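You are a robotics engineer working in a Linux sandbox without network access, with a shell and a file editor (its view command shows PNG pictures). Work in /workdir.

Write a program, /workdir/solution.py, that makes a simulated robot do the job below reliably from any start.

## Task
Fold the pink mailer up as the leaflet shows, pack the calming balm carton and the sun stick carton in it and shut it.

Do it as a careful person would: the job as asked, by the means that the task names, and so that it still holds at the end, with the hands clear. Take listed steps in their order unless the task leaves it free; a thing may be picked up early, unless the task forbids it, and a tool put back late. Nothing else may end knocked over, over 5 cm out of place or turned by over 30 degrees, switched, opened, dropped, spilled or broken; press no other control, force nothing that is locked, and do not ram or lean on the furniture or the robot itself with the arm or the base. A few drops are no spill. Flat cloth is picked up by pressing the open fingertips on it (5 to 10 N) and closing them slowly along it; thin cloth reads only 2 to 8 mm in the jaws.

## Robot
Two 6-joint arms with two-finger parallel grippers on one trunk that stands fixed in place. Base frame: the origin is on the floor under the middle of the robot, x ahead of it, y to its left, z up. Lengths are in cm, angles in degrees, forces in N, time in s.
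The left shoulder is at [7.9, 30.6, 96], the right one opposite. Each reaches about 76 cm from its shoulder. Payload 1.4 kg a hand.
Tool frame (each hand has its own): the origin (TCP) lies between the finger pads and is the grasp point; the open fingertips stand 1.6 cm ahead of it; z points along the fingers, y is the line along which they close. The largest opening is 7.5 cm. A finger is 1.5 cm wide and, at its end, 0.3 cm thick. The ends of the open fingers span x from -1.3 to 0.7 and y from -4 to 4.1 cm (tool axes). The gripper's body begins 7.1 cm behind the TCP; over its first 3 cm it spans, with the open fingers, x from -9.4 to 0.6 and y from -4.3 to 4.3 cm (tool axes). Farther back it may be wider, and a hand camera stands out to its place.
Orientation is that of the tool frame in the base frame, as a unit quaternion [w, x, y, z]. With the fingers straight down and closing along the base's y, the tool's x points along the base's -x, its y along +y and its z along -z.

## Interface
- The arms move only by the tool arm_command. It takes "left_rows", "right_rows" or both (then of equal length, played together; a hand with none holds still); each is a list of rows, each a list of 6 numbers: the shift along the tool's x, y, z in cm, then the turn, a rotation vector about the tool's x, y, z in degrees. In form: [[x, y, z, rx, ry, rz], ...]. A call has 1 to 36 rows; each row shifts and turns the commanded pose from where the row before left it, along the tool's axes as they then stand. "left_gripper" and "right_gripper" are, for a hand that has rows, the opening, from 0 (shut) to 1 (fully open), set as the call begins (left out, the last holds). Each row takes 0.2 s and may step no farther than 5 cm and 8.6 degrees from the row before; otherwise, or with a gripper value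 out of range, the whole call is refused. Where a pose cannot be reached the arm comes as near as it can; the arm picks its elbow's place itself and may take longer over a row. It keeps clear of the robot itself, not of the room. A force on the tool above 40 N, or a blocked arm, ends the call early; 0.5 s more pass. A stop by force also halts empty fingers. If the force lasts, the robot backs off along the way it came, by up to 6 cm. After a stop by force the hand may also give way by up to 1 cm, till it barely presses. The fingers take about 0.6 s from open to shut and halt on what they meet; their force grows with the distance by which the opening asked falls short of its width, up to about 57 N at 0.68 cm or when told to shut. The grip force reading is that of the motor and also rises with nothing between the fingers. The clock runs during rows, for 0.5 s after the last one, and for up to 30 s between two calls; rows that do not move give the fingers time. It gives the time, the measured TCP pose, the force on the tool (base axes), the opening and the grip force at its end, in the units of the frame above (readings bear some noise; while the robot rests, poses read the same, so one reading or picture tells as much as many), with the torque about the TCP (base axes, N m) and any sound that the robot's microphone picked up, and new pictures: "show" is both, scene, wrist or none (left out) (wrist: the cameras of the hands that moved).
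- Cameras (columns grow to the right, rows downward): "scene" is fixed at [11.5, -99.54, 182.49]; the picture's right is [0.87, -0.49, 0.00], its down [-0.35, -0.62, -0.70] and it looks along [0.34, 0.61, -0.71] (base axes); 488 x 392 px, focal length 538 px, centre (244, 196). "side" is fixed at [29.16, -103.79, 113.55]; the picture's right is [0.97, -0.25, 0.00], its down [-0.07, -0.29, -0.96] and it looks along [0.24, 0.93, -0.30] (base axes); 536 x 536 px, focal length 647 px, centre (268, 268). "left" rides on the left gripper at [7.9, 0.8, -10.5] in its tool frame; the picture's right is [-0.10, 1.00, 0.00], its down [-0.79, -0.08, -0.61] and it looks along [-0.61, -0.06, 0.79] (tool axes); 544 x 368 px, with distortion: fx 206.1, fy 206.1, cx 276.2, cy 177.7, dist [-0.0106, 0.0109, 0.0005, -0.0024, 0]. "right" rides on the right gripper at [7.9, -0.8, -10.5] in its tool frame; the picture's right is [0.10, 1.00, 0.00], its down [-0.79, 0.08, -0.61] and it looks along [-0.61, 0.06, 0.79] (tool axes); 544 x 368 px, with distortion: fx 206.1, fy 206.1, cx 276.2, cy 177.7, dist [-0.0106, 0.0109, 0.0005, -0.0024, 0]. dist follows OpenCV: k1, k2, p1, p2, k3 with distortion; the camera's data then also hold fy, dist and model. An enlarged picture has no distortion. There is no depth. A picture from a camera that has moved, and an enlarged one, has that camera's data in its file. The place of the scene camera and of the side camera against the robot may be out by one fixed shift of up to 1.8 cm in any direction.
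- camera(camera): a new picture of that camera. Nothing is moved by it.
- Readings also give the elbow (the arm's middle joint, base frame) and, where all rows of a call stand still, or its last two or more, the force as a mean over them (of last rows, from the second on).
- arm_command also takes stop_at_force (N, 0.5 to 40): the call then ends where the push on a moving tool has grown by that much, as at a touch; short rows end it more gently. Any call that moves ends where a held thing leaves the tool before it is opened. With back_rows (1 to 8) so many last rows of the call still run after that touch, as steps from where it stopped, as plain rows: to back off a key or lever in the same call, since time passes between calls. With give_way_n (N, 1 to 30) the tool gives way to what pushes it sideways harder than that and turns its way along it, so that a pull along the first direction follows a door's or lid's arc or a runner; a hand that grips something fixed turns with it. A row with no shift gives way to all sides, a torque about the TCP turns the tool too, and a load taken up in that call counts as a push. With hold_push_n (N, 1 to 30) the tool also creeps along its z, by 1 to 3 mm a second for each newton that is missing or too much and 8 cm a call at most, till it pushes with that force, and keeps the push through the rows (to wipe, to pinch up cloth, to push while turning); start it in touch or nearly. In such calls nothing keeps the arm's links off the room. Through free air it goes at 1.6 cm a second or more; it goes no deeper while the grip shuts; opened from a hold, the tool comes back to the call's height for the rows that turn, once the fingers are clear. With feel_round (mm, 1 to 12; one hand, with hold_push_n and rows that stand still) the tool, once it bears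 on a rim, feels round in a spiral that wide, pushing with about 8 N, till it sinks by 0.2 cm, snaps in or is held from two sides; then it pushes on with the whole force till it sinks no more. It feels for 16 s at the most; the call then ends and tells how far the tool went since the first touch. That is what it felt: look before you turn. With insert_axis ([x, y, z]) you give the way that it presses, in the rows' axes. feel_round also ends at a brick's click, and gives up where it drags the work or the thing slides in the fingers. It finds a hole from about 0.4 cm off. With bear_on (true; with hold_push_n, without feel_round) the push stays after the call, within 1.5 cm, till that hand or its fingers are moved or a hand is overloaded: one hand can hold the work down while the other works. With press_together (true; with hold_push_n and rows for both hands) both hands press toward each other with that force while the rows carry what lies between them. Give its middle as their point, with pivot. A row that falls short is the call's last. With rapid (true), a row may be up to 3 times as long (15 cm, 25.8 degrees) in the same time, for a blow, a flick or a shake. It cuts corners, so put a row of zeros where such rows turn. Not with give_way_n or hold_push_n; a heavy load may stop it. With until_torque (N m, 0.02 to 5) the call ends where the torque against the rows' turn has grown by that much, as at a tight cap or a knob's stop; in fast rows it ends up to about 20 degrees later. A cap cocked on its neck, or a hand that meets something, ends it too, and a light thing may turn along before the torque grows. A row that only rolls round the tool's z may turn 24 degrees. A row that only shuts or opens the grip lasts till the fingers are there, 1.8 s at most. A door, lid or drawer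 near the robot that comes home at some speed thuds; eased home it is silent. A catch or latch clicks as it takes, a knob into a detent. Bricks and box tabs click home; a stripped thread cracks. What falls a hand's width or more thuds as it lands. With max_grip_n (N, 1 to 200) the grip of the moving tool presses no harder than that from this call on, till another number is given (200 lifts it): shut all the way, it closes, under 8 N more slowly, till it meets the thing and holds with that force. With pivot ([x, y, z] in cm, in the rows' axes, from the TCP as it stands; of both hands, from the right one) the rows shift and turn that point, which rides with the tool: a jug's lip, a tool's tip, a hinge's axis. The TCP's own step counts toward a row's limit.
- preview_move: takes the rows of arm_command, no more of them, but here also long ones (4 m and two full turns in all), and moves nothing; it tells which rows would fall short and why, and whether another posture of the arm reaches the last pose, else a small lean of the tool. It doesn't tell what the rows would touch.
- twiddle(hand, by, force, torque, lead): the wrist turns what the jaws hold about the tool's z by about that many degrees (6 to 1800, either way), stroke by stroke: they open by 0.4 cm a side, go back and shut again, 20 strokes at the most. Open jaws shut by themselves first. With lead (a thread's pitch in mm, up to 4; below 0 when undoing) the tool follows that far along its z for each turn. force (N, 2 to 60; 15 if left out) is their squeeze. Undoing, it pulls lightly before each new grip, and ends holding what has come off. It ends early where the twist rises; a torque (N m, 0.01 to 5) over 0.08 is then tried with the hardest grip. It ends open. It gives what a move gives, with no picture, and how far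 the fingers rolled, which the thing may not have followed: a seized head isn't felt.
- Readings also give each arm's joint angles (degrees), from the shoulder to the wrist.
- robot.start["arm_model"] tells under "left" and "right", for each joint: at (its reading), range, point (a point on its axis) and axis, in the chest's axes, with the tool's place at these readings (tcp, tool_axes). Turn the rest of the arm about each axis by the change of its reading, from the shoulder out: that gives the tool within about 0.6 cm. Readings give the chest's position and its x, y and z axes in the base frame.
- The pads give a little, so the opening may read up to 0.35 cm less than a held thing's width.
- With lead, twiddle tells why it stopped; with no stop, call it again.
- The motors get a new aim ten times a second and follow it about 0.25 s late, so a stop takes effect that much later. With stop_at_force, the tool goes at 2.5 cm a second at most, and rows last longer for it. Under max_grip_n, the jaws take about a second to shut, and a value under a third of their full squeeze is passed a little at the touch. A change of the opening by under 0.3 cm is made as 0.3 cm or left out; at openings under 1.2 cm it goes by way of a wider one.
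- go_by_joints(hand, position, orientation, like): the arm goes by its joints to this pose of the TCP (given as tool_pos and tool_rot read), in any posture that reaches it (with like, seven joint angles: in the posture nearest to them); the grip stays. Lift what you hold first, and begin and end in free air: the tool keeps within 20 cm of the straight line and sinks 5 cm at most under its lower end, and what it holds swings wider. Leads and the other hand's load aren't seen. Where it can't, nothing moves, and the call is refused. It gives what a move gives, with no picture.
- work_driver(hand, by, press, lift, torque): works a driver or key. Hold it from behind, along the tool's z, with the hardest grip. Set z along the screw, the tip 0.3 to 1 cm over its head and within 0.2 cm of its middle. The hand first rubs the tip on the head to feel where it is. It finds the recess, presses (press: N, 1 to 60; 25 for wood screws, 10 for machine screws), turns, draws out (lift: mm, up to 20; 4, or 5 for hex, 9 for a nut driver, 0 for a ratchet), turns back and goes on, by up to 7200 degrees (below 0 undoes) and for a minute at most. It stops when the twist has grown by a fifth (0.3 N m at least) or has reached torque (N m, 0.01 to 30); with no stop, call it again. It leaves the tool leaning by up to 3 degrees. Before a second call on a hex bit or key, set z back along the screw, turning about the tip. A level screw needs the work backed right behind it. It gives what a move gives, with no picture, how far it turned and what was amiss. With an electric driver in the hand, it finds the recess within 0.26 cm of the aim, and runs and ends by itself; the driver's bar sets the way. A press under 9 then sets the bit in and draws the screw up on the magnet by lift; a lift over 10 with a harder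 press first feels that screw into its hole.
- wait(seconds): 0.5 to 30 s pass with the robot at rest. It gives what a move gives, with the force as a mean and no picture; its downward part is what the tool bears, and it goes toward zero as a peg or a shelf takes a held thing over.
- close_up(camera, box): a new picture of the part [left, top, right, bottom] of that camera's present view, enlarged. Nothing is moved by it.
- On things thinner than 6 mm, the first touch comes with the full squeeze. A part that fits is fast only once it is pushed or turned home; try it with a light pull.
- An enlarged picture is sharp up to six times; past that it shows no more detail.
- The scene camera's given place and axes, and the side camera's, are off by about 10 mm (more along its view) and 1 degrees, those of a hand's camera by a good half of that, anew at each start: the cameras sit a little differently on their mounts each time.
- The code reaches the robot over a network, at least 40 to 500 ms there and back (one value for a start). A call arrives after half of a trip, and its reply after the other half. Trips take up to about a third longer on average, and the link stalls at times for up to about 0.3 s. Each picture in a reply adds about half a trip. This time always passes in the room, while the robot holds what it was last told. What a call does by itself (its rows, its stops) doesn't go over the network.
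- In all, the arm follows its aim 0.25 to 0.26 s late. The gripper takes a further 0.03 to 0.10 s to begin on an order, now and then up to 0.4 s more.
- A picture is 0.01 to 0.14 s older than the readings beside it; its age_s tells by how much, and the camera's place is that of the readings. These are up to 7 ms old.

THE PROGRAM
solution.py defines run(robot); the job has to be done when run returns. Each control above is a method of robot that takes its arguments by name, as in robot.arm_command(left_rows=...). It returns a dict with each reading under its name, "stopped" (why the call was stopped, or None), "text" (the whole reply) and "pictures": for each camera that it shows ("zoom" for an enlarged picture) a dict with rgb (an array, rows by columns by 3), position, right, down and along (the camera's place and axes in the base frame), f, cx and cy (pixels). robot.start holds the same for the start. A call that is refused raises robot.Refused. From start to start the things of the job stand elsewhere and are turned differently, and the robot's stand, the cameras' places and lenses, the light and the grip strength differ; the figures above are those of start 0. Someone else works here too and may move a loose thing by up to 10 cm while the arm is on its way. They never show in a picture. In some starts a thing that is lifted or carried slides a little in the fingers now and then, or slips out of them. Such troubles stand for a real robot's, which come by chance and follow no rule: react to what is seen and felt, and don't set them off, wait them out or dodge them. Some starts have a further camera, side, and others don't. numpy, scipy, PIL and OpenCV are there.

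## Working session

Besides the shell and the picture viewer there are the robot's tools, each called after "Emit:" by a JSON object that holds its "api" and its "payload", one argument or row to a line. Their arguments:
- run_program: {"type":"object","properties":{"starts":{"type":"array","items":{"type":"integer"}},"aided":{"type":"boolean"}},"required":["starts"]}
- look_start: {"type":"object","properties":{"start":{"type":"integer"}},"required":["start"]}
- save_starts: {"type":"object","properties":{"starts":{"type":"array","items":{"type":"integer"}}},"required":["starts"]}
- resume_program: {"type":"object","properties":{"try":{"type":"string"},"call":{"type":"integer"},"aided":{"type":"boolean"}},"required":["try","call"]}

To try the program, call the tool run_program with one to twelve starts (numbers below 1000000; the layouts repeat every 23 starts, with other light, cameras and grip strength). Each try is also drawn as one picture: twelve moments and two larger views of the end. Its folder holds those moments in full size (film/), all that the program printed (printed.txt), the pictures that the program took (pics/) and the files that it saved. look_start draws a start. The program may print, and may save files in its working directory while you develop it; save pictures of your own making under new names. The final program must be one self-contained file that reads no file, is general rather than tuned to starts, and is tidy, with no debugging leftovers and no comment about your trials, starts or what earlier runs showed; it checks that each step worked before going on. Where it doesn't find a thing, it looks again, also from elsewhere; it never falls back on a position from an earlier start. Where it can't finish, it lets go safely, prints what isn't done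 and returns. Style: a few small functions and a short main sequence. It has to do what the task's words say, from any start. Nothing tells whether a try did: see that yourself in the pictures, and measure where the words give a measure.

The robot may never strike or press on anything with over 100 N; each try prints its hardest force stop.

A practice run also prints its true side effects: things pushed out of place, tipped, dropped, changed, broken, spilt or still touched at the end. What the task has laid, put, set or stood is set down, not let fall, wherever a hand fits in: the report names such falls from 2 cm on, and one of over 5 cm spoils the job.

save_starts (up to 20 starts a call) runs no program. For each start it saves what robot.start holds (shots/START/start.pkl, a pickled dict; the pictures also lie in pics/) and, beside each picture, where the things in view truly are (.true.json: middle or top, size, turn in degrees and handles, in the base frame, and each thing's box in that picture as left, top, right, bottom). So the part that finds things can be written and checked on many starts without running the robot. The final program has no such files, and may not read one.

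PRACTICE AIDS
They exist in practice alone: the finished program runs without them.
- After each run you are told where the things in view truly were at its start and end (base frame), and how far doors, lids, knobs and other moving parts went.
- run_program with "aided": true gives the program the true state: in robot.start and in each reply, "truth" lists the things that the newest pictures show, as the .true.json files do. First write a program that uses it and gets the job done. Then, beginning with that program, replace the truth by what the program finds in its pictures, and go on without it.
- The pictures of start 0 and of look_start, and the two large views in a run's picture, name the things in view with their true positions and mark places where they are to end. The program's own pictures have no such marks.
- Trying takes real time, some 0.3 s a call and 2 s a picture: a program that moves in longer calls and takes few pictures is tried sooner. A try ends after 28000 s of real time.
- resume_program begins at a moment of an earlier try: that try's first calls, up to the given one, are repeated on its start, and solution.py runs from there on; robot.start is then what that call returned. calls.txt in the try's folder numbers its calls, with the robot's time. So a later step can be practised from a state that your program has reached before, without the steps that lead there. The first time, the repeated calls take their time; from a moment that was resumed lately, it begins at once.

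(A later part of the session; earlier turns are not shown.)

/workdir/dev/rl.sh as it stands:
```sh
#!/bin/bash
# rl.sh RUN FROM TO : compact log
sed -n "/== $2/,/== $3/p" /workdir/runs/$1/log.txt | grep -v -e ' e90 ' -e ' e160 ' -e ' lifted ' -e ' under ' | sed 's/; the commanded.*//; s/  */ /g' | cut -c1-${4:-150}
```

Emit:
{"api": "run_program", "payload": {
  "starts": [37,41,44,45,58,63,66,53],
  "aided": true
}}

```text
start 37: the program ran to its end; ended at 553 s after 361 calls; force stops 0; side effects: none; picture: runs/089_start37/film.png
truly, at the start (base frame, cm): pink mailer middle [47.9, 2.0, 74.1], turned 27.0 degrees; calming balm carton middle [47.5, 35.8, 74.9], turned -109.0 degrees; pink mailer inside top [47.7, 2.4, 74.3], turned 27.0 degrees; sun stick carton middle [40.5, -36.7, 74.9], turned -160.0 degrees; pink mailer tuck flap middle [36.3, 24.9, 74.1], turned to -0.0 degrees (shut 90.0, open 0.0); pink mailer lid middle [40.0, 17.6, 74.1], turned to -0.0 degrees (shut 90.0, open 0.0); pink mailer right lid wing middle [48.9, 22.1, 74.1], turned to 0.0 degrees (shut 90.0, open 0.0); pink mailer left lid wing middle [31.0, 13.1, 74.1], turned to 0.0 degrees (shut 90.0, open 0.0)
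truly, at the end (base frame, cm): pink mailer middle [45.6, 7.4, 78.8], turned -50.0 degrees; calming balm carton middle [44.3, 46.4, 74.9], turned -90.0 degrees; pink mailer inside top [45.8, 7.6, 78.6], turned -50.0 degrees; sun stick carton middle [44.3, -46.9, 74.9], turned -87.0 degrees; pink mailer left front ear middle [37.4, 14.8, 86.1], turned to 0.2 degrees (shut 90.0, open 0.0); pink mailer left wall top middle [35.7, 19.3, 79.1], turned to 0.3 degrees (shut 90.0, open 0.0); pink mailer left inner wall middle [33.5, 22.0, 79.1], turned to 0.2 degrees (shut 90.0, open 0.0); pink mailer left outer wall middle [37.9, 16.6, 79.0], turned to 0.2 degrees (shut 90.0, open 0.0); pink mailer left back ear middle [43.3, 19.9, 74.8], turned to -4.0 degrees (shut 90.0, open 0.0); pink mailer front wall middle [44.5, 6.4, 86.0], turned to 70.1 degrees (shut 90.0, open 0.0); pink mailer left lid wing middle [50.6, 24.7, 74.9], turned to -0.1 degrees (shut 90.0, open 0.0); pink mailer back wall middle [50.4, 11.6, 74.8], turned to 65.0 degrees (shut 90.0, open 0.0); pink mailer right front ear middle [51.3, 1.3, 84.4], turned to 93.7 degrees (shut 90.0, open 0.0); pink mailer lid middle [57.0, 17.0, 74.8], turned to -16.4 degrees (shut 90.0, open 0.0); pink mailer right inner wall middle [56.8, 3.3, 82.9], turned to 65.3 degrees (shut 90.0, open 0.0); pink mailer right back ear middle [55.6, 4.4, 77.1], turned to 82.3 degrees (shut 90.0, open 0.0)
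truly, parts that move: pink mailer tuck flap turns from 90 (shut) to 0 (open) degrees: -0 at the start, -0 to 65.4 on the way, 23.3 at the end; pink mailer lid turns from 90 (shut) to 0 (open) degrees: -0 at the start, -37.2 to 27.5 on the way, -16.4 at the end; pink mailer right lid wing turns from 90 (shut) to 0 (open) degrees: 0 at the start, -3.6 to 0.1 on the way, -1.3 at the end; pink mailer left lid wing turns from 90 (shut) to 0 (open) degrees: 0 at the start, -0.1 to 0.1 on the way, -0.1 at the end; pink mailer left inner wall turns from 90 (shut) to 0 (open) degrees: 0 at the start, 0 to 0.3 on the way, 0.2 at the end; pink mailer left front ear turns from 90 (shut) to 0 (open) degrees: -0 at the start, -0.2 to 0.6 on the way, 0.2 at the end; pink mailer left wall top turns from 90 (shut) to 0 (open) degrees: -0 at the start, -0 to 0.5 on the way, 0.3 at the end; pink mailer left back ear turns from 90 (shut) to 0 (open) degrees: 0 at the start, -22.8 to 0.1 on the way, -4 at the end
close_side@282:the side wall does not close up
close_side@329:the card is not in the hand
close_side@358:the mailer is not to be seen
  FAILED [('close_side', 1157), ('g', 661), ('hold', 999), ('gauge', 567), ('look', 555)]
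361  t=551 F=70 B=65 L=-16 rFE=94 lBE=-4 rBE=82 rI=65

start 41: the program ran to its end; ended at 796 s after 413 calls; force stops 1, the hardest at 40 N; side effects: care box front is still touched; picture: runs/089_start41/film.png
truly, at the start (base frame, cm): pink mailer middle [33.7, -5.7, 74.1], turned -137.0 degrees; calming balm carton middle [32.8, 38.7, 74.9], turned 3.0 degrees; pink mailer inside top [34.0, -5.9, 74.3], turned -137.0 degrees; sun stick carton middle [31.4, -30.9, 74.9], turned 64.0 degrees; pink mailer right back ear middle [31.6, -19.5, 74.1], turned to 0.0 degrees (shut 90.0, open 0.0); pink mailer right outer wall middle [24.9, -13.8, 74.1], turned to -0.0 degrees (shut 90.0, open 0.0); pink mailer right wall top middle [22.4, -16.2, 74.1], turned to 0.0 degrees (shut 90.0, open 0.0); pink mailer back wall middle [39.7, -12.1, 74.1], turned to -0.0 degrees (shut 90.0, open 0.0); pink mailer right inner wall middle [19.9, -18.6, 74.1], turned to 0.0 degrees (shut 90.0, open 0.0); pink mailer left front ear middle [35.8, 8.2, 74.1], turned to -0.0 degrees (shut 90.0, open 0.0); pink mailer right front ear middle [19.7, -6.8, 74.1], turned to -0.0 degrees (shut 90.0, open 0.0); pink mailer right lid wing middle [38.3, -25.3, 74.1], turned to 0.0 degrees (shut 90.0, open 0.0); pink mailer front wall middle [27.7, 0.8, 74.1], turned to 0.0 degrees (shut 90.0, open 0.0); pink mailer lid middle [45.6, -18.4, 74.1], turned to -0.0 degrees (shut 90.0, open 0.0); pink mailer left outer wall middle [42.5, 2.5, 74.1], turned to -0.0 degrees (shut 90.0, open 0.0); pink mailer left wall top middle [45.0, 4.9, 74.1], turned to 0.0 degrees (shut 90.0, open 0.0)
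truly, at the end (base frame, cm): pink mailer middle [40.2, -0.3, 74.1], turned -89.0 degrees; calming balm carton middle [44.8, 46.5, 74.9], turned 89.0 degrees; pink mailer inside top [40.6, -0.3, 74.3], turned -89.0 degrees; sun stick carton middle [39.5, -46.8, 74.9], turned 89.0 degrees; pink mailer front wall middle [34.6, -0.4, 77.3], turned to 91.2 degrees (shut 90.0, open 0.0); pink mailer right front ear middle [37.4, -8.9, 77.1], turned to 89.5 degrees (shut 90.0, open 0.0); pink mailer left front ear middle [36.9, 8.0, 77.1], turned to 92.1 degrees (shut 90.0, open 0.0); pink mailer left back ear middle [43.1, 8.5, 77.1], turned to 85.5 degrees (shut 90.0, open 0.0); pink mailer right inner wall middle [40.4, -8.4, 77.4], turned to 93.1 degrees (shut 90.0, open 0.0); pink mailer right outer wall middle [40.4, -9.2, 77.3], turned to 89.6 degrees (shut 90.0, open 0.0); pink mailer right wall top middle [40.4, -8.8, 80.5], turned to 86.2 degrees (shut 90.0, open 0.0); pink mailer left outer wall middle [39.9, 11.7, 74.2], turned to 0.8 degrees (shut 90.0, open 0.0); pink mailer left wall top middle [39.8, 15.2, 74.2], turned to -0.1 degrees (shut 90.0, open 0.0); pink mailer left lid wing middle [48.3, 9.9, 85.2], turned to -1.2 degrees (shut 90.0, open 0.0); pink mailer right back ear middle [43.5, -8.7, 77.1], turned to 89.5 degrees (shut 90.0, open 0.0); pink mailer left inner wall middle [39.8, 18.6, 74.3], turned to 0.1 degrees (shut 90.0, open 0.0)
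truly, parts that move: pink mailer right back ear turns from 90 (shut) to 0 (open) degrees: 0 at the start, -76.8 to 165.5 on the way, 89.5 at the end; pink mailer right outer wall turns from 90 (shut) to 0 (open) degrees: -0 at the start, -0 to 90.5 on the way, 89.6 at the end; pink mailer right wall top turns from 90 (shut) to 0 (open) degrees: 0 at the start, 0 to 87.4 on the way, 86.2 at the end; pink mailer back wall turns from 90 (shut) to 0 (open) degrees: -0 at the start, -0 to 160.6 on the way, 90.8 at the end; pink mailer right inner wall turns from 90 (shut) to 0 (open) degrees: 0 at the start, 0 to 117.7 on the way, 93.1 at the end; pink mailer left front ear turns from 90 (shut) to 0 (open) degrees: -0 at the start, -0 to 170.7 on the way, 92.1 at the end; pink mailer right front ear turns from 90 (shut) to 0 (open) degrees: -0 at the start, -0 to 168.8 on the way, 89.5 at the end; pink mailer right lid wing turns from 90 (shut) to 0 (open) degrees: 0 at the start, 0 to 0.1 on the way, 0.1 at the end
close_side@340:the side flap does not come up
close_side@375:the side flap does not come up
close_side@410:the side flap does not come up
  FAILED [('close_side', 1160), ('g', 661), ('raise_side', 1086)]
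413  t=792 F=91 lFE=92 rFE=90 lBE=86 rBE=90 rO=90 rW=86 rI=93

start 44: the program ran to its end; ended at 1142 s after 597 calls; force stops 0; side effects: none; picture: runs/089_start44/film.png
truly, at the start (base frame, cm): pink mailer middle [33.1, 8.2, 74.1], turned -102.0 degrees; calming balm carton middle [50.4, 34.7, 74.9], turned -177.0 degrees; pink mailer inside top [33.5, 8.1, 74.3], turned -102.0 degrees; sun stick carton middle [37.8, -24.7, 74.9], turned 82.0 degrees; pink mailer right wall top middle [29.8, -7.0, 74.1], turned to 0.0 degrees (shut 90.0, open 0.0); pink mailer right inner wall middle [29.1, -10.3, 74.1], turned to 0.0 degrees (shut 90.0, open 0.0); pink mailer right outer wall middle [30.6, -3.6, 74.1], turned to -0.0 degrees (shut 90.0, open 0.0); pink mailer right back ear middle [39.2, -4.4, 74.1], turned to 0.0 degrees (shut 90.0, open 0.0); pink mailer left front ear middle [27.0, 20.8, 74.1], turned to -0.0 degrees (shut 90.0, open 0.0); pink mailer right front ear middle [22.3, -0.7, 74.1], turned to -0.0 degrees (shut 90.0, open 0.0); pink mailer left outer wall middle [35.7, 19.9, 74.1], turned to -0.0 degrees (shut 90.0, open 0.0); pink mailer front wall middle [24.6, 10.0, 74.1], turned to 0.0 degrees (shut 90.0, open 0.0); pink mailer left wall top middle [36.4, 23.3, 74.1], turned to 0.0 degrees (shut 90.0, open 0.0); pink mailer right lid wing middle [48.1, -5.4, 74.1], turned to 0.0 degrees (shut 90.0, open 0.0); pink mailer left inner wall middle [37.2, 26.6, 74.1], turned to 0.0 degrees (shut 90.0, open 0.0); pink mailer back wall middle [41.7, 6.3, 74.1], turned to -0.0 degrees (shut 90.0, open 0.0)
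truly, at the end (base frame, cm): pink mailer middle [40.9, -0.9, 74.1], turned -89.0 degrees; calming balm carton middle [40.4, 1.9, 75.2], turned 91.0 degrees; pink mailer inside top [41.3, -0.9, 74.3], turned -89.0 degrees; sun stick carton middle [41.6, -4.2, 75.2], turned 92.0 degrees; pink mailer right wall top middle [41.0, -9.4, 80.4], turned to 92.9 degrees (shut 90.0, open 0.0); pink mailer right front ear middle [37.9, -9.5, 77.2], turned to 89.5 degrees (shut 90.0, open 0.0); pink mailer left wall top middle [40.7, 7.6, 80.5], turned to 82.6 degrees (shut 90.0, open 0.0); pink mailer right outer wall middle [41.0, -9.7, 77.3], turned to 89.6 degrees (shut 90.0, open 0.0); pink mailer left front ear middle [37.5, 7.5, 77.2], turned to 89.5 degrees (shut 90.0, open 0.0); pink mailer right inner wall middle [41.0, -9.0, 77.3], turned to 86.5 degrees (shut 90.0, open 0.0); pink mailer right lid wing middle [41.1, -8.4, 77.9], turned to 95.8 degrees (shut 90.0, open 0.0); pink mailer left outer wall middle [40.7, 8.0, 77.3], turned to 89.6 degrees (shut 90.0, open 0.0); pink mailer left inner wall middle [40.7, 7.2, 77.4], turned to 96.6 degrees (shut 90.0, open 0.0); pink mailer left lid wing middle [40.8, 6.6, 77.9], turned to 95.8 degrees (shut 90.0, open 0.0); pink mailer right back ear middle [44.1, -9.3, 77.1], turned to 89.5 degrees (shut 90.0, open 0.0); pink mailer left back ear middle [43.8, 7.7, 77.1], turned to 89.5 degrees (shut 90.0, open 0.0)
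truly, parts that move: pink mailer right wall top turns from 90 (shut) to 0 (open) degrees: 0 at the start, 0 to 94.2 on the way, 92.9 at the end; pink mailer right inner wall turns from 90 (shut) to 0 (open) degrees: 0 at the start, 0 to 117.1 on the way, 86.5 at the end; pink mailer right outer wall turns from 90 (shut) to 0 (open) degrees: -0 at the start, -0 to 90.4 on the way, 89.6 at the end; pink mailer right back ear turns from 90 (shut) to 0 (open) degrees: 0 at the start, -78.1 to 168.5 on the way, 89.5 at the end; pink mailer left front ear turns from 90 (shut) to 0 (open) degrees: -0 at the start, -0 to 166.5 on the way, 89.5 at the end; pink mailer right front ear turns from 90 (shut) to 0 (open) degrees: -0 at the start, -0 to 167.6 on the way, 89.5 at the end; pink mailer left outer wall turns from 90 (shut) to 0 (open) degrees: -0 at the start, -0 to 90.5 on the way, 89.6 at the end; pink mailer front wall turns from 90 (shut) to 0 (open) degrees: 0 at the start, 0 to 133.6 on the way, 89.4 at the end
park@27:the calming balm carton is not in the hand
597  t=1140 lG=96 rG=96 lFE=90 rFE=90 lBE=90 rBE=90 lO=90 lW=83 lI=97 rO=90 rW=93 rI=86 
The mailer is packed and shut.

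start 45: the program ran to its end; ended at 1005 s after 624 calls; force stops 1, the hardest at 49 N; side effects: none; picture: runs/089_start45/film.png
truly, at the start (base frame, cm): pink mailer middle [51.8, -2.1, 74.1], turned 73.0 degrees; calming balm carton middle [37.6, 39.4, 74.9], turned -156.0 degrees; pink mailer inside top [51.4, -2.0, 74.3], turned 73.0 degrees; sun stick carton middle [30.5, -26.5, 74.9], turned -155.0 degrees; pink mailer left back ear middle [40.3, -10.2, 74.1], turned to 0.0 degrees (shut 90.0, open 0.0); pink mailer right lid wing middle [37.9, 12.5, 74.1], turned to 0.0 degrees (shut 90.0, open 0.0); pink mailer left inner wall middle [46.4, -20.2, 74.1], turned to 0.0 degrees (shut 90.0, open 0.0); pink mailer left lid wing middle [32.2, -6.7, 74.1], turned to 0.0 degrees (shut 90.0, open 0.0); pink mailer left wall top middle [47.3, -17.0, 74.1], turned to 0.0 degrees (shut 90.0, open 0.0); pink mailer left outer wall middle [48.3, -13.6, 74.1], turned to -0.0 degrees (shut 90.0, open 0.0); pink mailer right back ear middle [46.7, 10.9, 74.1], turned to 0.0 degrees (shut 90.0, open 0.0); pink mailer tuck flap middle [27.2, 5.3, 74.1], turned to -0.0 degrees (shut 90.0, open 0.0); pink mailer lid middle [35.1, 2.9, 74.1], turned to -0.0 degrees (shut 90.0, open 0.0); pink mailer back wall middle [43.3, 0.4, 74.1], turned to -0.0 degrees (shut 90.0, open 0.0); pink mailer left front ear middle [56.9, -15.1, 74.1], turned to -0.0 degrees (shut 90.0, open 0.0); pink mailer right wall top middle [56.2, 12.7, 74.1], turned to 0.0 degrees (shut 90.0, open 0.0)
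truly, at the end (base frame, cm): pink mailer middle [36.1, -2.9, 79.8], turned -155.0 degrees; calming balm carton middle [42.1, -7.7, 75.5], turned -155.0 degrees; pink mailer inside top [36.2, -3.0, 79.4], turned -155.0 degrees; sun stick carton middle [35.8, -9.7, 75.4], turned -155.0 degrees; pink mailer front wall middle [37.4, -5.7, 85.4], turned to 90.2 degrees (shut 90.0, open 0.0); pink mailer left front ear middle [45.1, -2.1, 82.9], turned to 89.5 degrees (shut 90.0, open 0.0); pink mailer left inner wall middle [44.8, -2.4, 79.8], turned to 86.0 degrees (shut 90.0, open 0.0); pink mailer left outer wall middle [45.5, -2.1, 79.8], turned to 89.6 degrees (shut 90.0, open 0.0); pink mailer right front ear middle [29.6, -9.2, 82.9], turned to 89.5 degrees (shut 90.0, open 0.0); pink mailer left back ear middle [45.1, -2.1, 76.7], turned to 89.5 degrees (shut 90.0, open 0.0); pink mailer left wall top middle [46.5, -5.0, 79.8], turned to 93.3 degrees (shut 90.0, open 0.0); pink mailer right inner wall middle [30.1, -9.3, 79.8], turned to 97.4 degrees (shut 90.0, open 0.0); pink mailer right outer wall middle [29.4, -9.4, 79.8], turned to 89.6 degrees (shut 90.0, open 0.0); pink mailer back wall middle [37.4, -5.7, 74.1], turned to 90.1 degrees (shut 90.0, open 0.0); pink mailer right back ear middle [29.6, -9.2, 76.7], turned to 89.5 degrees (shut 90.0, open 0.0); pink mailer right wall top middle [31.0, -12.2, 79.8], turned to 81.9 degrees (shut 90.0, open 0.0)
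truly, parts that move: pink mailer left back ear turns from 90 (shut) to 0 (open) degrees: 0 at the start, -78.1 to 161.4 on the way, 89.5 at the end; pink mailer right lid wing turns from 90 (shut) to 0 (open) degrees: 0 at the start, -7.1 to 172 on the way, 95.8 at the end; pink mailer left inner wall turns from 90 (shut) to 0 (open) degrees: 0 at the start, 0 to 117 on the way, 86 at the end; pink mailer left lid wing turns from 90 (shut) to 0 (open) degrees: 0 at the start, 0 to 172 on the way, 95.2 at the end; pink mailer left wall top turns from 90 (shut) to 0 (open) degrees: 0 at the start, 0 to 99.4 on the way, 93.3 at the end; pink mailer left outer wall turns from 90 (shut) to 0 (open) degrees: -0 at the start, -0 to 90.5 on the way, 89.6 at the end; pink mailer right back ear turns from 90 (shut) to 0 (open) degrees: 0 at the start, -78.1 to 167 on the way, 89.5 at the end; pink mailer tuck flap turns from 90 (shut) to 0 (open) degrees: -0 at the start, -0 to 172 on the way, 102.6 at the end
pack@365:the calming balm carton is not in the hand
shut_lid@603:the mailer is not to be seen
shut_lid@621:the mailer is not to be seen
  FAILED [('shut_lid', 1351), ('see_lid', 1221), ('gauge', 567), ('look', 555)]
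624  t=1003 F=90 B=90 lFE=90 rFE=90 lBE=90 rBE=90 lO=90 lW=93 lI=86 rO=90 rW=82 rI=97

start 58: the program ran to its end; ended at 1266 s after 728 calls; force stops 4, the hardest at 56 N; side effects: none; picture: runs/089_start58/film.png
truly, at the start (base frame, cm): pink mailer middle [35.8, 9.5, 74.1], turned -95.0 degrees; calming balm carton middle [51.1, 34.7, 74.9], turned -69.0 degrees; pink mailer inside top [36.2, 9.5, 74.3], turned -95.0 degrees; sun stick carton middle [46.0, -22.2, 74.9], turned 49.0 degrees; pink mailer left inner wall middle [37.5, 28.4, 74.1], turned to 0.0 degrees (shut 90.0, open 0.0); pink mailer left wall top middle [37.2, 25.0, 74.1], turned to 0.0 degrees (shut 90.0, open 0.0); pink mailer left front ear middle [28.1, 21.3, 74.1], turned to -0.0 degrees (shut 90.0, open 0.0); pink mailer left outer wall middle [36.9, 21.5, 74.1], turned to -0.0 degrees (shut 90.0, open 0.0); pink mailer right inner wall middle [34.1, -9.3, 74.1], turned to 0.0 degrees (shut 90.0, open 0.0)
truly, at the end (base frame, cm): pink mailer middle [40.8, -0.3, 74.1], turned -91.0 degrees; calming balm carton middle [41.8, 2.9, 75.2], turned -90.0 degrees; pink mailer inside top [41.2, -0.3, 74.3], turned -91.0 degrees; sun stick carton middle [40.9, -3.5, 75.2], turned 88.0 degrees; pink mailer right wall top middle [40.6, -8.9, 80.5], turned to 84.7 degrees (shut 90.0, open 0.0); pink mailer left wall top middle [41.0, 8.2, 80.4], turned to 91.3 degrees (shut 90.0, open 0.0); pink mailer right front ear middle [37.4, -8.8, 77.2], turned to 89.5 degrees (shut 90.0, open 0.0); pink mailer right outer wall middle [40.6, -9.2, 77.3], turned to 89.6 degrees (shut 90.0, open 0.0); pink mailer left front ear middle [37.8, 8.3, 77.2], turned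 to 89.5 degrees (shut 90.0, open 0.0); pink mailer right inner wall middle [40.6, -8.5, 77.4], turned to 94.6 degrees (shut 90.0, open 0.0); pink mailer right lid wing middle [40.7, -7.8, 77.9], turned to 95.5 degrees (shut 90.0, open 0.0); pink mailer left outer wall middle [41.0, 8.5, 77.3], turned to 89.6 degrees (shut 90.0, open 0.0); pink mailer left inner wall middle [41.0, 7.8, 77.3], turned to 88.1 degrees (shut 90.0, open 0.0); pink mailer right back ear middle [43.7, -8.9, 77.1], turned to 89.5 degrees (shut 90.0, open 0.0); pink mailer left lid wing middle [41.1, 7.1, 77.9], turned to 95.7 degrees (shut 90.0, open 0.0); pink mailer left back ear middle [44.1, 8.1, 77.1], turned to 89.5 degrees (shut 90.0, open 0.0)
truly, parts that move: pink mailer left inner wall turns from 90 (shut) to 0 (open) degrees: 0 at the start, -0.1 to 110.4 on the way, 88.1 at the end; pink mailer left wall top turns from 90 (shut) to 0 (open) degrees: 0 at the start, 0 to 99.2 on the way, 91.3 at the end; pink mailer left front ear turns from 90 (shut) to 0 (open) degrees: -0 at the start, -1 to 166.1 on the way, 89.5 at the end; pink mailer left outer wall turns from 90 (shut) to 0 (open) degrees: -0 at the start, -0.6 to 90.5 on the way, 89.6 at the end; pink mailer right inner wall turns from 90 (shut) to 0 (open) degrees: 0 at the start, 0 to 117.6 on the way, 94.6 at the end; pink mailer front wall turns from 90 (shut) to 0 (open) degrees: 0 at the start, 0 to 134.8 on the way, 89.4 at the end; pink mailer right wall top turns from 90 (shut) to 0 (open) degrees: 0 at the start, 0 to 85 on the way, 84.7 at the end; pink mailer left back ear turns from 90 (shut) to 0 (open) degrees: 0 at the start, -77.8 to 169.5 on the way, 89.5 at the end
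close_side@344:the side wall is not locked
728  t=1265 lG=96 rG=96 lFE=90 rFE=90 lBE=90 rBE=90 lO=90 lW=91 lI=88 rO=90 rW=85 rI=95 
The mailer is packed and shut.

start 63: the program ran to its end; ended at 914 s after 568 calls; force stops 0; side effects: none; picture: runs/089_start63/film.png
truly, at the start (base frame, cm): pink mailer middle [49.0, -9.5, 74.1], turned 19.0 degrees; calming balm carton middle [30.7, 24.9, 74.9], turned -146.0 degrees; pink mailer inside top [48.9, -9.1, 74.3], turned 19.0 degrees; sun stick carton middle [43.5, -36.8, 74.9], turned 50.0 degrees; pink mailer left lid wing middle [33.8, 3.7, 74.1], turned to 0.0 degrees (shut 90.0, open 0.0); pink mailer tuck flap middle [40.5, 14.8, 74.1], turned to -0.0 degrees (shut 90.0, open 0.0); pink mailer lid middle [43.2, 7.0, 74.1], turned to -0.0 degrees (shut 90.0, open 0.0); pink mailer left back ear middle [35.8, -4.9, 74.1], turned to 0.0 degrees (shut 90.0, open 0.0); pink mailer back wall middle [46.1, -1.1, 74.1], turned to -0.0 degrees (shut 90.0, open 0.0); pink mailer right lid wing middle [52.7, 10.4, 74.1], turned to 0.0 degrees (shut 90.0, open 0.0); pink mailer left outer wall middle [37.7, -13.4, 74.1], turned to -0.0 degrees (shut 90.0, open 0.0); pink mailer left wall top middle [34.4, -14.6, 74.1], turned to 0.0 degrees (shut 90.0, open 0.0); pink mailer right back ear middle [56.5, 2.4, 74.1], turned to 0.0 degrees (shut 90.0, open 0.0); pink mailer left inner wall middle [31.2, -15.7, 74.1], turned to 0.0 degrees (shut 90.0, open 0.0); pink mailer right outer wall middle [60.3, -5.5, 74.1], turned to -0.0 degrees (shut 90.0, open 0.0); pink mailer left front ear middle [41.5, -21.3, 74.1], turned to -0.0 degrees (shut 90.0, open 0.0)
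truly, at the end (base frame, cm): pink mailer middle [41.8, -0.3, 74.1], turned -92.0 degrees; calming balm carton middle [42.9, 2.6, 75.2], turned -92.0 degrees; sun stick carton middle [41.7, -3.6, 75.2], turned 89.0 degrees; pink mailer right wall top middle [41.5, -8.8, 80.4], turned to 92.1 degrees (shut 90.0, open 0.0); pink mailer left wall top middle [42.1, 8.2, 80.5], turned to 88.7 degrees (shut 90.0, open 0.0); pink mailer right front ear middle [38.3, -8.7, 77.2], turned to 89.5 degrees (shut 90.0, open 0.0); pink mailer right outer wall middle [41.4, -9.1, 77.3], turned to 89.6 degrees (shut 90.0, open 0.0); pink mailer left front ear middle [38.9, 8.3, 77.2], turned to 89.5 degrees (shut 90.0, open 0.0); pink mailer right inner wall middle [41.5, -8.4, 77.3], turned to 87.2 degrees (shut 90.0, open 0.0); pink mailer right lid wing middle [41.6, -7.8, 77.9], turned to 95.4 degrees (shut 90.0, open 0.0); pink mailer left outer wall middle [42.1, 8.5, 77.3], turned to 89.6 degrees (shut 90.0, open 0.0); pink mailer left inner wall middle [42.1, 7.8, 77.4], turned to 90.6 degrees (shut 90.0, open 0.0); pink mailer left lid wing middle [42.2, 7.2, 77.9], turned to 94.9 degrees (shut 90.0, open 0.0); pink mailer right back ear middle [44.5, -8.9, 77.1], turned to 89.5 degrees (shut 90.0, open 0.0); pink mailer left back ear middle [45.2, 8.1, 77.1], turned to 89.5 degrees (shut 90.0, open 0.0); pink mailer lid middle [41.8, -0.3, 80.2], turned to 91.5 degrees (shut 90.0, open 0.0)
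truly, parts that move: pink mailer left lid wing turns from 90 (shut) to 0 (open) degrees: 0 at the start, 0 to 172 on the way, 94.9 at the end; pink mailer tuck flap turns from 90 (shut) to 0 (open) degrees: -0 at the start, -0 to 120.9 on the way, 88.1 at the end; pink mailer lid turns from 90 (shut) to 0 (open) degrees: -0 at the start, -65.6 to 91.5 on the way, 91.5 at the end; pink mailer left back ear turns from 90 (shut) to 0 (open) degrees: 0 at the start, -78.1 to 172 on the way, 89.5 at the end; pink mailer back wall turns from 90 (shut) to 0 (open) degrees: -0 at the start, -0 to 161 on the way, 90.9 at the end; pink mailer right lid wing turns from 90 (shut) to 0 (open) degrees: 0 at the start, -5.2 to 172 on the way, 95.4 at the end; pink mailer left outer wall turns from 90 (shut) to 0 (open) degrees: -0 at the start, -0 to 90.5 on the way, 89.6 at the end; pink mailer left wall top turns from 90 (shut) to 0 (open) degrees: 0 at the start, 0 to 99.1 on the way, 88.7 at the end
568  t=914 L=92 lG=95 rG=95 lFE=90 rFE=90 lBE=90 rBE=90 lO=90 lW=89 lI=91 rO=90 rW=92 rI=87 
The mailer is packed and shut.

start 66: the program ran to its end; ended at 959 s after 552 calls; force stops 0; side effects: none; picture: runs/089_start66/film.png
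truly, at the start (base frame, cm): pink mailer middle [55.3, 11.8, 74.1], turned 146.0 degrees; calming balm carton middle [54.3, 35.5, 74.9], turned -167.0 degrees; pink mailer inside top [55.1, 11.4, 74.3], turned 146.0 degrees; sun stick carton middle [67.6, -30.8, 74.9], turned -123.0 degrees; pink mailer right inner wall middle [39.5, 22.2, 74.1], turned to 0.0 degrees (shut 90.0, open 0.0); pink mailer tuck flap middle [41.1, -9.7, 74.1], turned to -0.0 degrees (shut 90.0, open 0.0); pink mailer right front ear middle [50.9, 25.1, 74.1], turned to -0.0 degrees (shut 90.0, open 0.0); pink mailer right wall top middle [42.4, 20.3, 74.1], turned to 0.0 degrees (shut 90.0, open 0.0)
truly, at the end (base frame, cm): pink mailer middle [40.1, -1.2, 74.1], turned -90.0 degrees; calming balm carton middle [40.2, 1.8, 75.2], turned -89.0 degrees; pink mailer inside top [40.5, -1.2, 74.3], turned -90.0 degrees; sun stick carton middle [40.9, -4.5, 75.2], turned -89.0 degrees; pink mailer right wall top middle [40.2, -9.7, 80.5], turned to 84.2 degrees (shut 90.0, open 0.0); pink mailer right front ear middle [37.0, -9.7, 77.2], turned to 89.5 degrees (shut 90.0, open 0.0); pink mailer right outer wall middle [40.2, -10.0, 77.3], turned to 89.6 degrees (shut 90.0, open 0.0); pink mailer left wall top middle [40.1, 7.3, 80.4], turned to 90.8 degrees (shut 90.0, open 0.0); pink mailer right inner wall middle [40.2, -9.3, 77.4], turned to 95.1 degrees (shut 90.0, open 0.0); pink mailer right lid wing middle [40.2, -8.7, 78.0], turned to 94.4 degrees (shut 90.0, open 0.0); pink mailer left front ear middle [36.9, 7.3, 77.2], turned to 89.5 degrees (shut 90.0, open 0.0); pink mailer right back ear middle [43.3, -9.7, 77.1], turned to 89.5 degrees (shut 90.0, open 0.0); pink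 mailer left outer wall middle [40.1, 7.7, 77.3], turned to 89.6 degrees (shut 90.0, open 0.0); pink mailer left inner wall middle [40.1, 7.0, 77.3], turned to 88.6 degrees (shut 90.0, open 0.0); pink mailer left lid wing middle [40.2, 6.4, 78.0], turned to 93.9 degrees (shut 90.0, open 0.0); pink mailer left back ear middle [43.2, 7.3, 77.1], turned to 89.5 degrees (shut 90.0, open 0.0)
truly, parts that move: pink mailer right inner wall turns from 90 (shut) to 0 (open) degrees: 0 at the start, -0.1 to 116.1 on the way, 95.1 at the end; pink mailer tuck flap turns from 90 (shut) to 0 (open) degrees: -0 at the start, -0 to 132.4 on the way, 89 at the end; pink mailer right front ear turns from 90 (shut) to 0 (open) degrees: -0 at the start, -0 to 168.6 on the way, 89.5 at the end; pink mailer right wall top turns from 90 (shut) to 0 (open) degrees: 0 at the start, -0.1 to 85.5 on the way, 84.2 at the end; pink mailer right back ear turns from 90 (shut) to 0 (open) degrees: 0 at the start, -77.3 to 166.5 on the way, 89.5 at the end; pink mailer right outer wall turns from 90 (shut) to 0 (open) degrees: -0 at the start, -0.1 to 90.4 on the way, 89.6 at the end; pink mailer right lid wing turns from 90 (shut) to 0 (open) degrees: 0 at the start, 0 to 172 on the way, 94.4 at the end; pink mailer lid turns from 90 (shut) to 0 (open) degrees: -0 at the start, -62.6 to 91.5 on the way, 90.7 at the end
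552  t=958 lG=94 rG=94 lFE=90 rFE=90 lBE=90 rBE=90 lO=90 lW=91 lI=89 rO=90 rW=84 rI=95 
The mailer is packed and shut.

start 53: the program ran to its end; ended at 835 s after 519 calls; force stops 0; side effects: none; picture: runs/089_start53/film.png
truly, at the start (base frame, cm): pink mailer middle [51.2, -10.1, 74.1], turned 158.0 degrees; calming balm carton middle [60.9, 24.0, 74.9], turned 162.0 degrees; pink mailer inside top [51.0, -10.5, 74.3], turned 158.0 degrees; sun stick carton middle [44.1, -44.7, 74.9], turned -150.0 degrees; pink mailer right lid wing middle [35.4, -22.6, 74.1], turned to 0.0 degrees (shut 90.0, open 0.0); pink mailer right back ear middle [37.8, -14.0, 74.1], turned to 0.0 degrees (shut 90.0, open 0.0); pink mailer lid middle [44.7, -26.3, 74.1], turned to -0.0 degrees (shut 90.0, open 0.0); pink mailer tuck flap middle [41.6, -33.9, 74.1], turned to -0.0 degrees (shut 90.0, open 0.0); pink mailer back wall middle [47.9, -18.3, 74.1], turned to -0.0 degrees (shut 90.0, open 0.0); pink mailer right outer wall middle [40.1, -5.6, 74.1], turned to -0.0 degrees (shut 90.0, open 0.0); pink mailer right wall top middle [36.8, -4.3, 74.1], turned to 0.0 degrees (shut 90.0, open 0.0); pink mailer right inner wall middle [33.6, -3.0, 74.1], turned to 0.0 degrees (shut 90.0, open 0.0); pink mailer left lid wing middle [54.0, -30.0, 74.1], turned to 0.0 degrees (shut 90.0, open 0.0); pink mailer left back ear middle [58.1, -22.2, 74.1], turned to 0.0 degrees (shut 90.0, open 0.0); pink mailer right front ear middle [44.2, 2.1, 74.1], turned to -0.0 degrees (shut 90.0, open 0.0); pink mailer front wall middle [54.5, -2.0, 74.1], turned to 0.0 degrees (shut 90.0, open 0.0)
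truly, at the end (base frame, cm): pink mailer middle [40.1, -0.9, 74.1], turned -92.0 degrees; calming balm carton middle [41.1, 1.8, 75.2], turned 88.0 degrees; pink mailer inside top [40.5, -0.9, 74.3], turned -92.0 degrees; sun stick carton middle [40.5, -4.0, 75.2], turned -92.0 degrees; pink mailer right wall top middle [39.8, -9.4, 80.5], turned to 84.9 degrees (shut 90.0, open 0.0); pink mailer right front ear middle [36.6, -9.3, 77.2], turned to 89.5 degrees (shut 90.0, open 0.0); pink mailer right outer wall middle [39.8, -9.7, 77.3], turned to 89.6 degrees (shut 90.0, open 0.0); pink mailer left wall top middle [40.3, 7.6, 80.4], turned to 92.7 degrees (shut 90.0, open 0.0); pink mailer right inner wall middle [39.8, -9.0, 77.4], turned to 94.4 degrees (shut 90.0, open 0.0); pink mailer right lid wing middle [39.9, -8.4, 77.9], turned to 94.6 degrees (shut 90.0, open 0.0); pink mailer left front ear middle [37.2, 7.7, 77.2], turned to 89.5 degrees (shut 90.0, open 0.0); pink mailer right back ear middle [42.9, -9.5, 77.1], turned to 89.5 degrees (shut 90.0, open 0.0); pink mailer left outer wall middle [40.3, 8.0, 77.3], turned to 89.6 degrees (shut 90.0, open 0.0); pink mailer left inner wall middle [40.3, 7.2, 77.3], turned to 86.6 degrees (shut 90.0, open 0.0); pink mailer left lid wing middle [40.4, 6.6, 77.9], turned to 95.1 degrees (shut 90.0, open 0.0); pink mailer left back ear middle [43.4, 7.5, 77.1], turned to 89.5 degrees (shut 90.0, open 0.0)
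truly, parts that move: pink mailer right lid wing turns from 90 (shut) to 0 (open) degrees: 0 at the start, 0 to 172 on the way, 94.6 at the end; pink mailer right back ear turns from 90 (shut) to 0 (open) degrees: 0 at the start, -78.6 to 162.8 on the way, 89.5 at the end; pink mailer lid turns from 90 (shut) to 0 (open) degrees: -0 at the start, -60.7 to 91.5 on the way, 91.5 at the end; pink mailer tuck flap turns from 90 (shut) to 0 (open) degrees: -0 at the start, -0 to 128.5 on the way, 88.1 at the end; pink mailer back wall turns from 90 (shut) to 0 (open) degrees: -0 at the start, -0 to 161.1 on the way, 91 at the end; pink mailer right outer wall turns from 90 (shut) to 0 (open) degrees: -0 at the start, -0 to 90.4 on the way, 89.6 at the end; pink mailer right wall top turns from 90 (shut) to 0 (open) degrees: 0 at the start, 0 to 94.3 on the way, 84.9 at the end; pink mailer right inner wall turns from 90 (shut) to 0 (open) degrees: 0 at the start, 0 to 113.2 on the way, 94.4 at the end
519  t=835 lG=95 rG=95 lFE=90 rFE=90 lBE=90 rBE=90 lO=90 lW=93 lI=87 rO=90 rW=85 rI=94 
The mailer is packed and shut.
```

```bash
cd /workdir; dev/rl.sh 089_start37 crease_back xxx 140 | head -60; grep -h ' over ' runs/089*/log.txt | grep B= | cut -c1-130
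```

```text
== crease_back.1 147 t219
176 over l [ 1.6 -2.5 2.5] 8 F [20 -1 26] # M39.9,-5.9 y5 t0 B=145 L=-37 rG=-2 lBE=-23 rBE=-23
179 crease_back r q0.86 d0.8,1 rBE~-9 # B=82 L=-17 T=23 lBE=-10
 gauge B 82(82) L -18(-17) T 22(23) lBE -10(-10) rBE -9(-23)
182 t=274 F=72 B=82 L=-17 T=23 lBE=-10 
== face_robot.1 182 t274
185 face_robot l q0.77 d2.2,3 # rBE=-10
193 face_robot l q0.90 d3.5,2 # M40.8,1.6 y-85 t0 
== close_side.1 193 t301
== hold.1 193 t301
195 hold l q0.87 d0.5,0 # B=78
 gauge F 72(73) L -14(-17)
202 held l [ 4.2 -5.5 4. ] F [ 4 -1 17] # M41.2,0.3 y-88 t0 F=92
== fold_ears.1 202 t317
 gauge B 78(77) L -16(-17) rBE -11(-10) rFE 2(0)
212 see_side r q0.79 d0.3,1 # B=61 rBE=78
 gauge B 62(61) L -17(-17) rBE 76(78) rFE 1(0)
220 see_side r q0.84 d0.1,0 # B=61 lBE=-8 rBE=83
 gauge B 62(61) L -17(-17) rBE 81(83) rFE 1(0)
228 see_side r q0.81 d0.1,0 rFE~-3 # rFE=90
 gauge B 63(62) L -17(-17) rBE 81(83) rFE -3(90)
236 see_side r q0.76 d0.1,0 # rFE=94
 gauge B 62(62) L -16(-17) rBE 81(83) rFE 92(94)
== raise_side.1 236 t377
247 raise_side r q0.73 d2.1,1 # M40.8,1.6 y-86 t0 B=63 rO=76
 gauge rO 78(76) rW 8(5)
== roll_side.1 247 t393
== latch_side.1 261 t409
266 pinched r [7.7 2.2 4.3] 3.6 F [ 3 -6 8] # M43.2,1.6 y-83 t0 F=89 rBE=89 rO=89 rW=30 rI=108
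270 pinched r [7.7 2.5 4.5] 3.31 F [ 5 -6 6] # B=64 rW=28 rI=110
274 pinched r [7.8 2.6 4.9] 2.95 F [ 6 -9 9] 
278 pinched r [8.5 2.5 4.9] 2.83 F [ 7 -6 5] # M43.6,1.8 y-84 t0 
282 pinched r [7.7 1.5 5.2] 2.47 F [ 5 -7 8] # rBE=91 rW=25
close_side: the side wall does not close up
 FAILED [('close_side', 1164), ('g', 661), ('latch_side', 1138), ('pinch_side', 1116)]
285 t=441 F=88 B=66 L=-16 rFE=94 lBE=-8 rBE=91 rO=90 rW=25 rI=111 
295 find_mailer l q0.70 d3.9,5 F~90 # F=73 rBE=83 rO=52 rW=31 rI=66
== hold.1+ 295 t455
 gauge F 72(73) L -9(-16)
304 held l [ 4. -5.4 3.6] F [ 2 -1 7] # M40.9,0.8 y-88 t0 F=92 B=67
== raise_side.1+ 304 t472
== roll_side.1+ 305 t477
== latch_side.1+ 318 t491
323 pinched r [2.1 3.6 7.3] 0.0 F [ -1 -14 15] # M48.8,5.5 y-73 t1 F=81 rW=30
 width 0.0
close_side: the card is not in the hand
 FAILED [('close_side', 1164), ('g', 661), ('latch_side', 1140), ('right_back_wall', 1015), ('grip_wall', 958), ('check_card', 952)]
332 t=515 F=73 B=64 L=-16 rFE=94 lBE=-3 rBE=82 rO=51 rI=65 # M47.1,7.4 y-51 t54 F
== hold.1++ 356 t547
358 hold l q0.04 d1.6,0 L~-38 rW~40 # M45.6,7.4 y-50 t55 F=70
close_side: the mailer is not to be seen
 FAILED [('close_side', 1157), ('g', 661), ('hold', 999), ('gauge', 567), ('look', 555)]
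361 t=551 F=70 B=65 L=-16 rFE=94 lBE=-4 rBE=82 rI=65 
176 over l [ 1.6 -2.5  2.5] 8 F [20 -1 26] # M39.9,-5.9 y5 t0 B=145 L=-37 rG=-2 lBE=-23 rBE=-23
145 over r [ 1.2 -2.3  1.6] 10 F [10 -4 21] # F=70 B=161 L=-58 lG=-4 lBE=-77 rBE=-77
199 over r [ 1.7 -2.6  1.6] 10 F [15 -3 24] # M40.8,5.2 y177 t0 B=161 L=-62 T=22 lG=-5 lBE=-78 rBE=-78
176 over l [ 0.2 -3.   1.7] 9 F [18  0 27] # B=161 L=-62 T=20 rG=-4 lBE=-78 rBE=-78
154 over r [ 0.4 -2.5  0.9] 10 F [13 -2 20] # B=161 L=-61 lG=-8 lBE=-79 rBE=-79
176 over r [ 0.5 -2.5  1.8] 10 F [10 -4 20] # B=161 L=-61 lG=-6 lBE=-78 rBE=-78
165 over l [ 1.9 -2.1  1.6] 9 F [17  0 27] # M39.9,-5.8 y4 t0 B=161 L=-66 T=21 lBE=-78 rBE=-78
171 over r [ 1.1 -2.3  2.2] 9 F [17 -2 27] # M41.0,5.7 y173 t0 B=161 L=-63 T=24 lBE=-77 rBE=-77
```

```bash
cd /workdir && grep -h -A1 'crease_back [lr]' runs/08[69]*/log.txt | grep gauge | cut -c1-100; sed -n '/== close_side.2/,$p' runs/089_start41/log.txt | grep -v -e e90 -e e160 | sed 's/; the commanded.*//; s/  */ /g' | cut -c1-130 | head -50; grep -h -e ' lifted ' -e ' under ' runs/089_start{44,53,63}/log.txt | cut -c1-130
```

```text
   gauge B 91(92) L -30(-32) T 21(22) lBE -46(-44) rBE -39(-76)
   gauge B 91(93) L -30(-32) T 20(20) lBE -60(-78) rBE -47(-44)
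   gauge B 91(93) L -29(-32) T 21(23) lBE -57(-77) rBE -46(-44)
   gauge B 96(96) L -16(-6) T 41(-60) lBE -39(-43) rBE -60(-75)
   gauge B 91(93) L -31(-32) T 22(21) lBE -60(-79) rBE -47(-45)
   gauge B 91(91) L -29(-29) T 20(20) lBE -40(-39) rBE -39(-69)
   gauge B 82(82) L -18(-17) T 22(23) lBE -10(-10) rBE -9(-23)
   gauge B 90(92) L -30(-31) T 16(16) lBE -57(-77) rBE -45(-44)
   gauge B 90(93) L -30(-34) T 20(22) lBE -57(-78) rBE -46(-45)
   gauge B 92(92) L -32(-34) T 19(20) lBE -46(-45) rBE -39(-78)
   gauge B 90(93) L -31(-33) T 20(19) lBE -60(-79) rBE -46(-45)
   gauge B 90(92) L -31(-33) T 21(23) lBE -60(-78) rBE -46(-44)
   gauge B 92(92) L -35(-36) T 21(21) lBE -46(-45) rBE -39(-78)
   gauge B 90(92) L -31(-34) T 23(24) lBE -57(-77) rBE -45(-44)
== close_side.2 294 t583
== hold.2 294 t583
 gauge F 89(90) L -28(-30)
303 held r [ 3.8 -5.7 3.8] F [ 0 -1 11] # M40.1,-0.2 y-88 t0 
== fold_ears.2 303 t602
 gauge B 92(91) L -31(-30) lBE -15(-13) lFE 0(0)
313 see_side l q0.92 d0.2,0 # lBE=78
 gauge B 93(91) L -32(-30) lBE 86(78) lFE 0(0)
321 see_side l q0.90 d0.1,0 # lFE=92
 gauge B 93(91) L -32(-30) lBE 78(78) lFE 93(92)
329 see_side l q0.92 d0.1,0 lFE~82 lBE~97 # lBE=86
 gauge B 93(91) L -31(-30) lBE 97(86) lFE 82(92)
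== raise_side.2 329 t655
332 lifted l [25.3 -2.3 1.8] F [1 0 0] # M38.9,-1.2 y-88 t5 
335 under l [19.8 -3.8 1.5] F [ 0 0 -1] # M40.3,-0.3 y-89 t0 
 gauge lO -0(1) lW -1(0)
close_side: the side flap does not come up
 FAILED [('close_side', 1160), ('g', 661), ('raise_side', 1086)]
343 t=673 F=91 lFE=92 rFE=90 lBE=86 rBE=90 rO=90 rW=86 rI=93 
353 find_mailer r q0.82 d1.3,1 lFE~82 lBE~97 # M40.4,-0.4 y-88 t0 
== hold.2+ 353 t691
 gauge F 90(91) L -33(-30)
362 held r [ 3.9 -5.7 4.2] F [ 1 0 11] # M40.3,-0.2 y-89 t0 
== fold_ears.2+ 362 t712
 gauge lO -1(0) lW 0(0) B 93(91) L -32(-30) lBE 87(86) lFE 95(92)
== raise_side.2+ 364 t714
367 lifted l [25.7 -1.9 1.8] F [0 0 1] # M38.9,-1.3 y-89 t5 
370 under l [20.5 -3.6 1.2] F [0 0 0] # M40.4,-0.5 y-89 t0 
 gauge lO -0(1) lW -2(-0)
close_side: the side flap does not come up
 FAILED [('close_side', 1160), ('g', 661), ('raise_side', 1086)]
378 t=732 F=91 lFE=92 rFE=90 lBE=86 rBE=90 rO=90 rW=86 rI=93 
== hold.2++ 388 t751
 gauge F 90(91) L -33(-30)
397 held r [ 3.9 -5.7 4.2] F [ 1 -1 10] 
== fold_ears.2++ 397 t771
 gauge lO -1(1) lW -1(-0) B 93(91) L -32(-30) lBE 87(86) lFE 94(92)
== raise_side.2++ 399 t774
402 lifted l [25.3 -1.7 1.9] F [0 0 1] # M38.9,-1.0 y-88 t6 
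405 under l [20. -3.5 1.4] F [-1 0 -1] # M40.2,-0.3 y-89 t0 
 gauge lO 0(1) lW -2(-0)
close_side: the side flap does not come up
 FAILED [('close_side', 1160), ('g', 661), ('raise_side', 1086)]
413 t=792 F=91 lFE=92 rFE=90 lBE=86 rBE=90 rO=90 rW=86 rI=93 
254 lifted r [24.3 -3.6  0.2]  F [0 0 0] # M40.9,0.5 y-91 t13 F=78 lBE=-39
257 under r [21.6 -3.6  0.9]  F [2 1 0] # M40.9,1.7 y-89 t0 F=92 rO=4 rW=4 rI=4
359 lifted l [24.4 -3.2 -0.1]  F [ 1  0 -1] # M40.2,-1.0 y-90 t3 
362 under l [20.9 -3.2  0.6]  F [ 3  1 -1] # M40.5,-1.5 y-90 t0 lO=6 lW=5 lI=5
201 lifted r [23.1 -4.4  3.3]  F [-1  0  1] # M40.3,0.3 y-91 t12 F=78 lBE=-42
204 under r [21.4 -3.5  0.4]  F [ 2  1 -1] # M40.3,1.2 y-89 t0 F=91 rO=4 rW=4 rI=4
284 lifted l [24.5 -3.   0.9]  F [ 0 -1  0] # M40.2,-0.8 y-92 t1 F=90
287 under l [21.4 -3.4  0.6]  F [3 1 0] # M40.0,-1.7 y-92 t0 lO=4 lW=4 lI=4
212 lifted r [24.4 -3.4 -0.1]  F [ 1 -1  0] # M41.4,0.3 y-91 t12 F=80 lBE=-40
215 under r [21.4 -3.   0.7]  F [ 2  1 -1] # M41.3,1.5 y-89 t0 F=92 rO=4 rW=4 rI=4
293 lifted l [24.5 -3.1  0.1]  F [1 0 1] # M40.4,-0.8 y-91 t2 
296 under l [21.3 -3.1  0.6]  F [ 3  0 -1] # M40.2,-1.8 y-92 t0 lO=4 lW=4 lI=4
```

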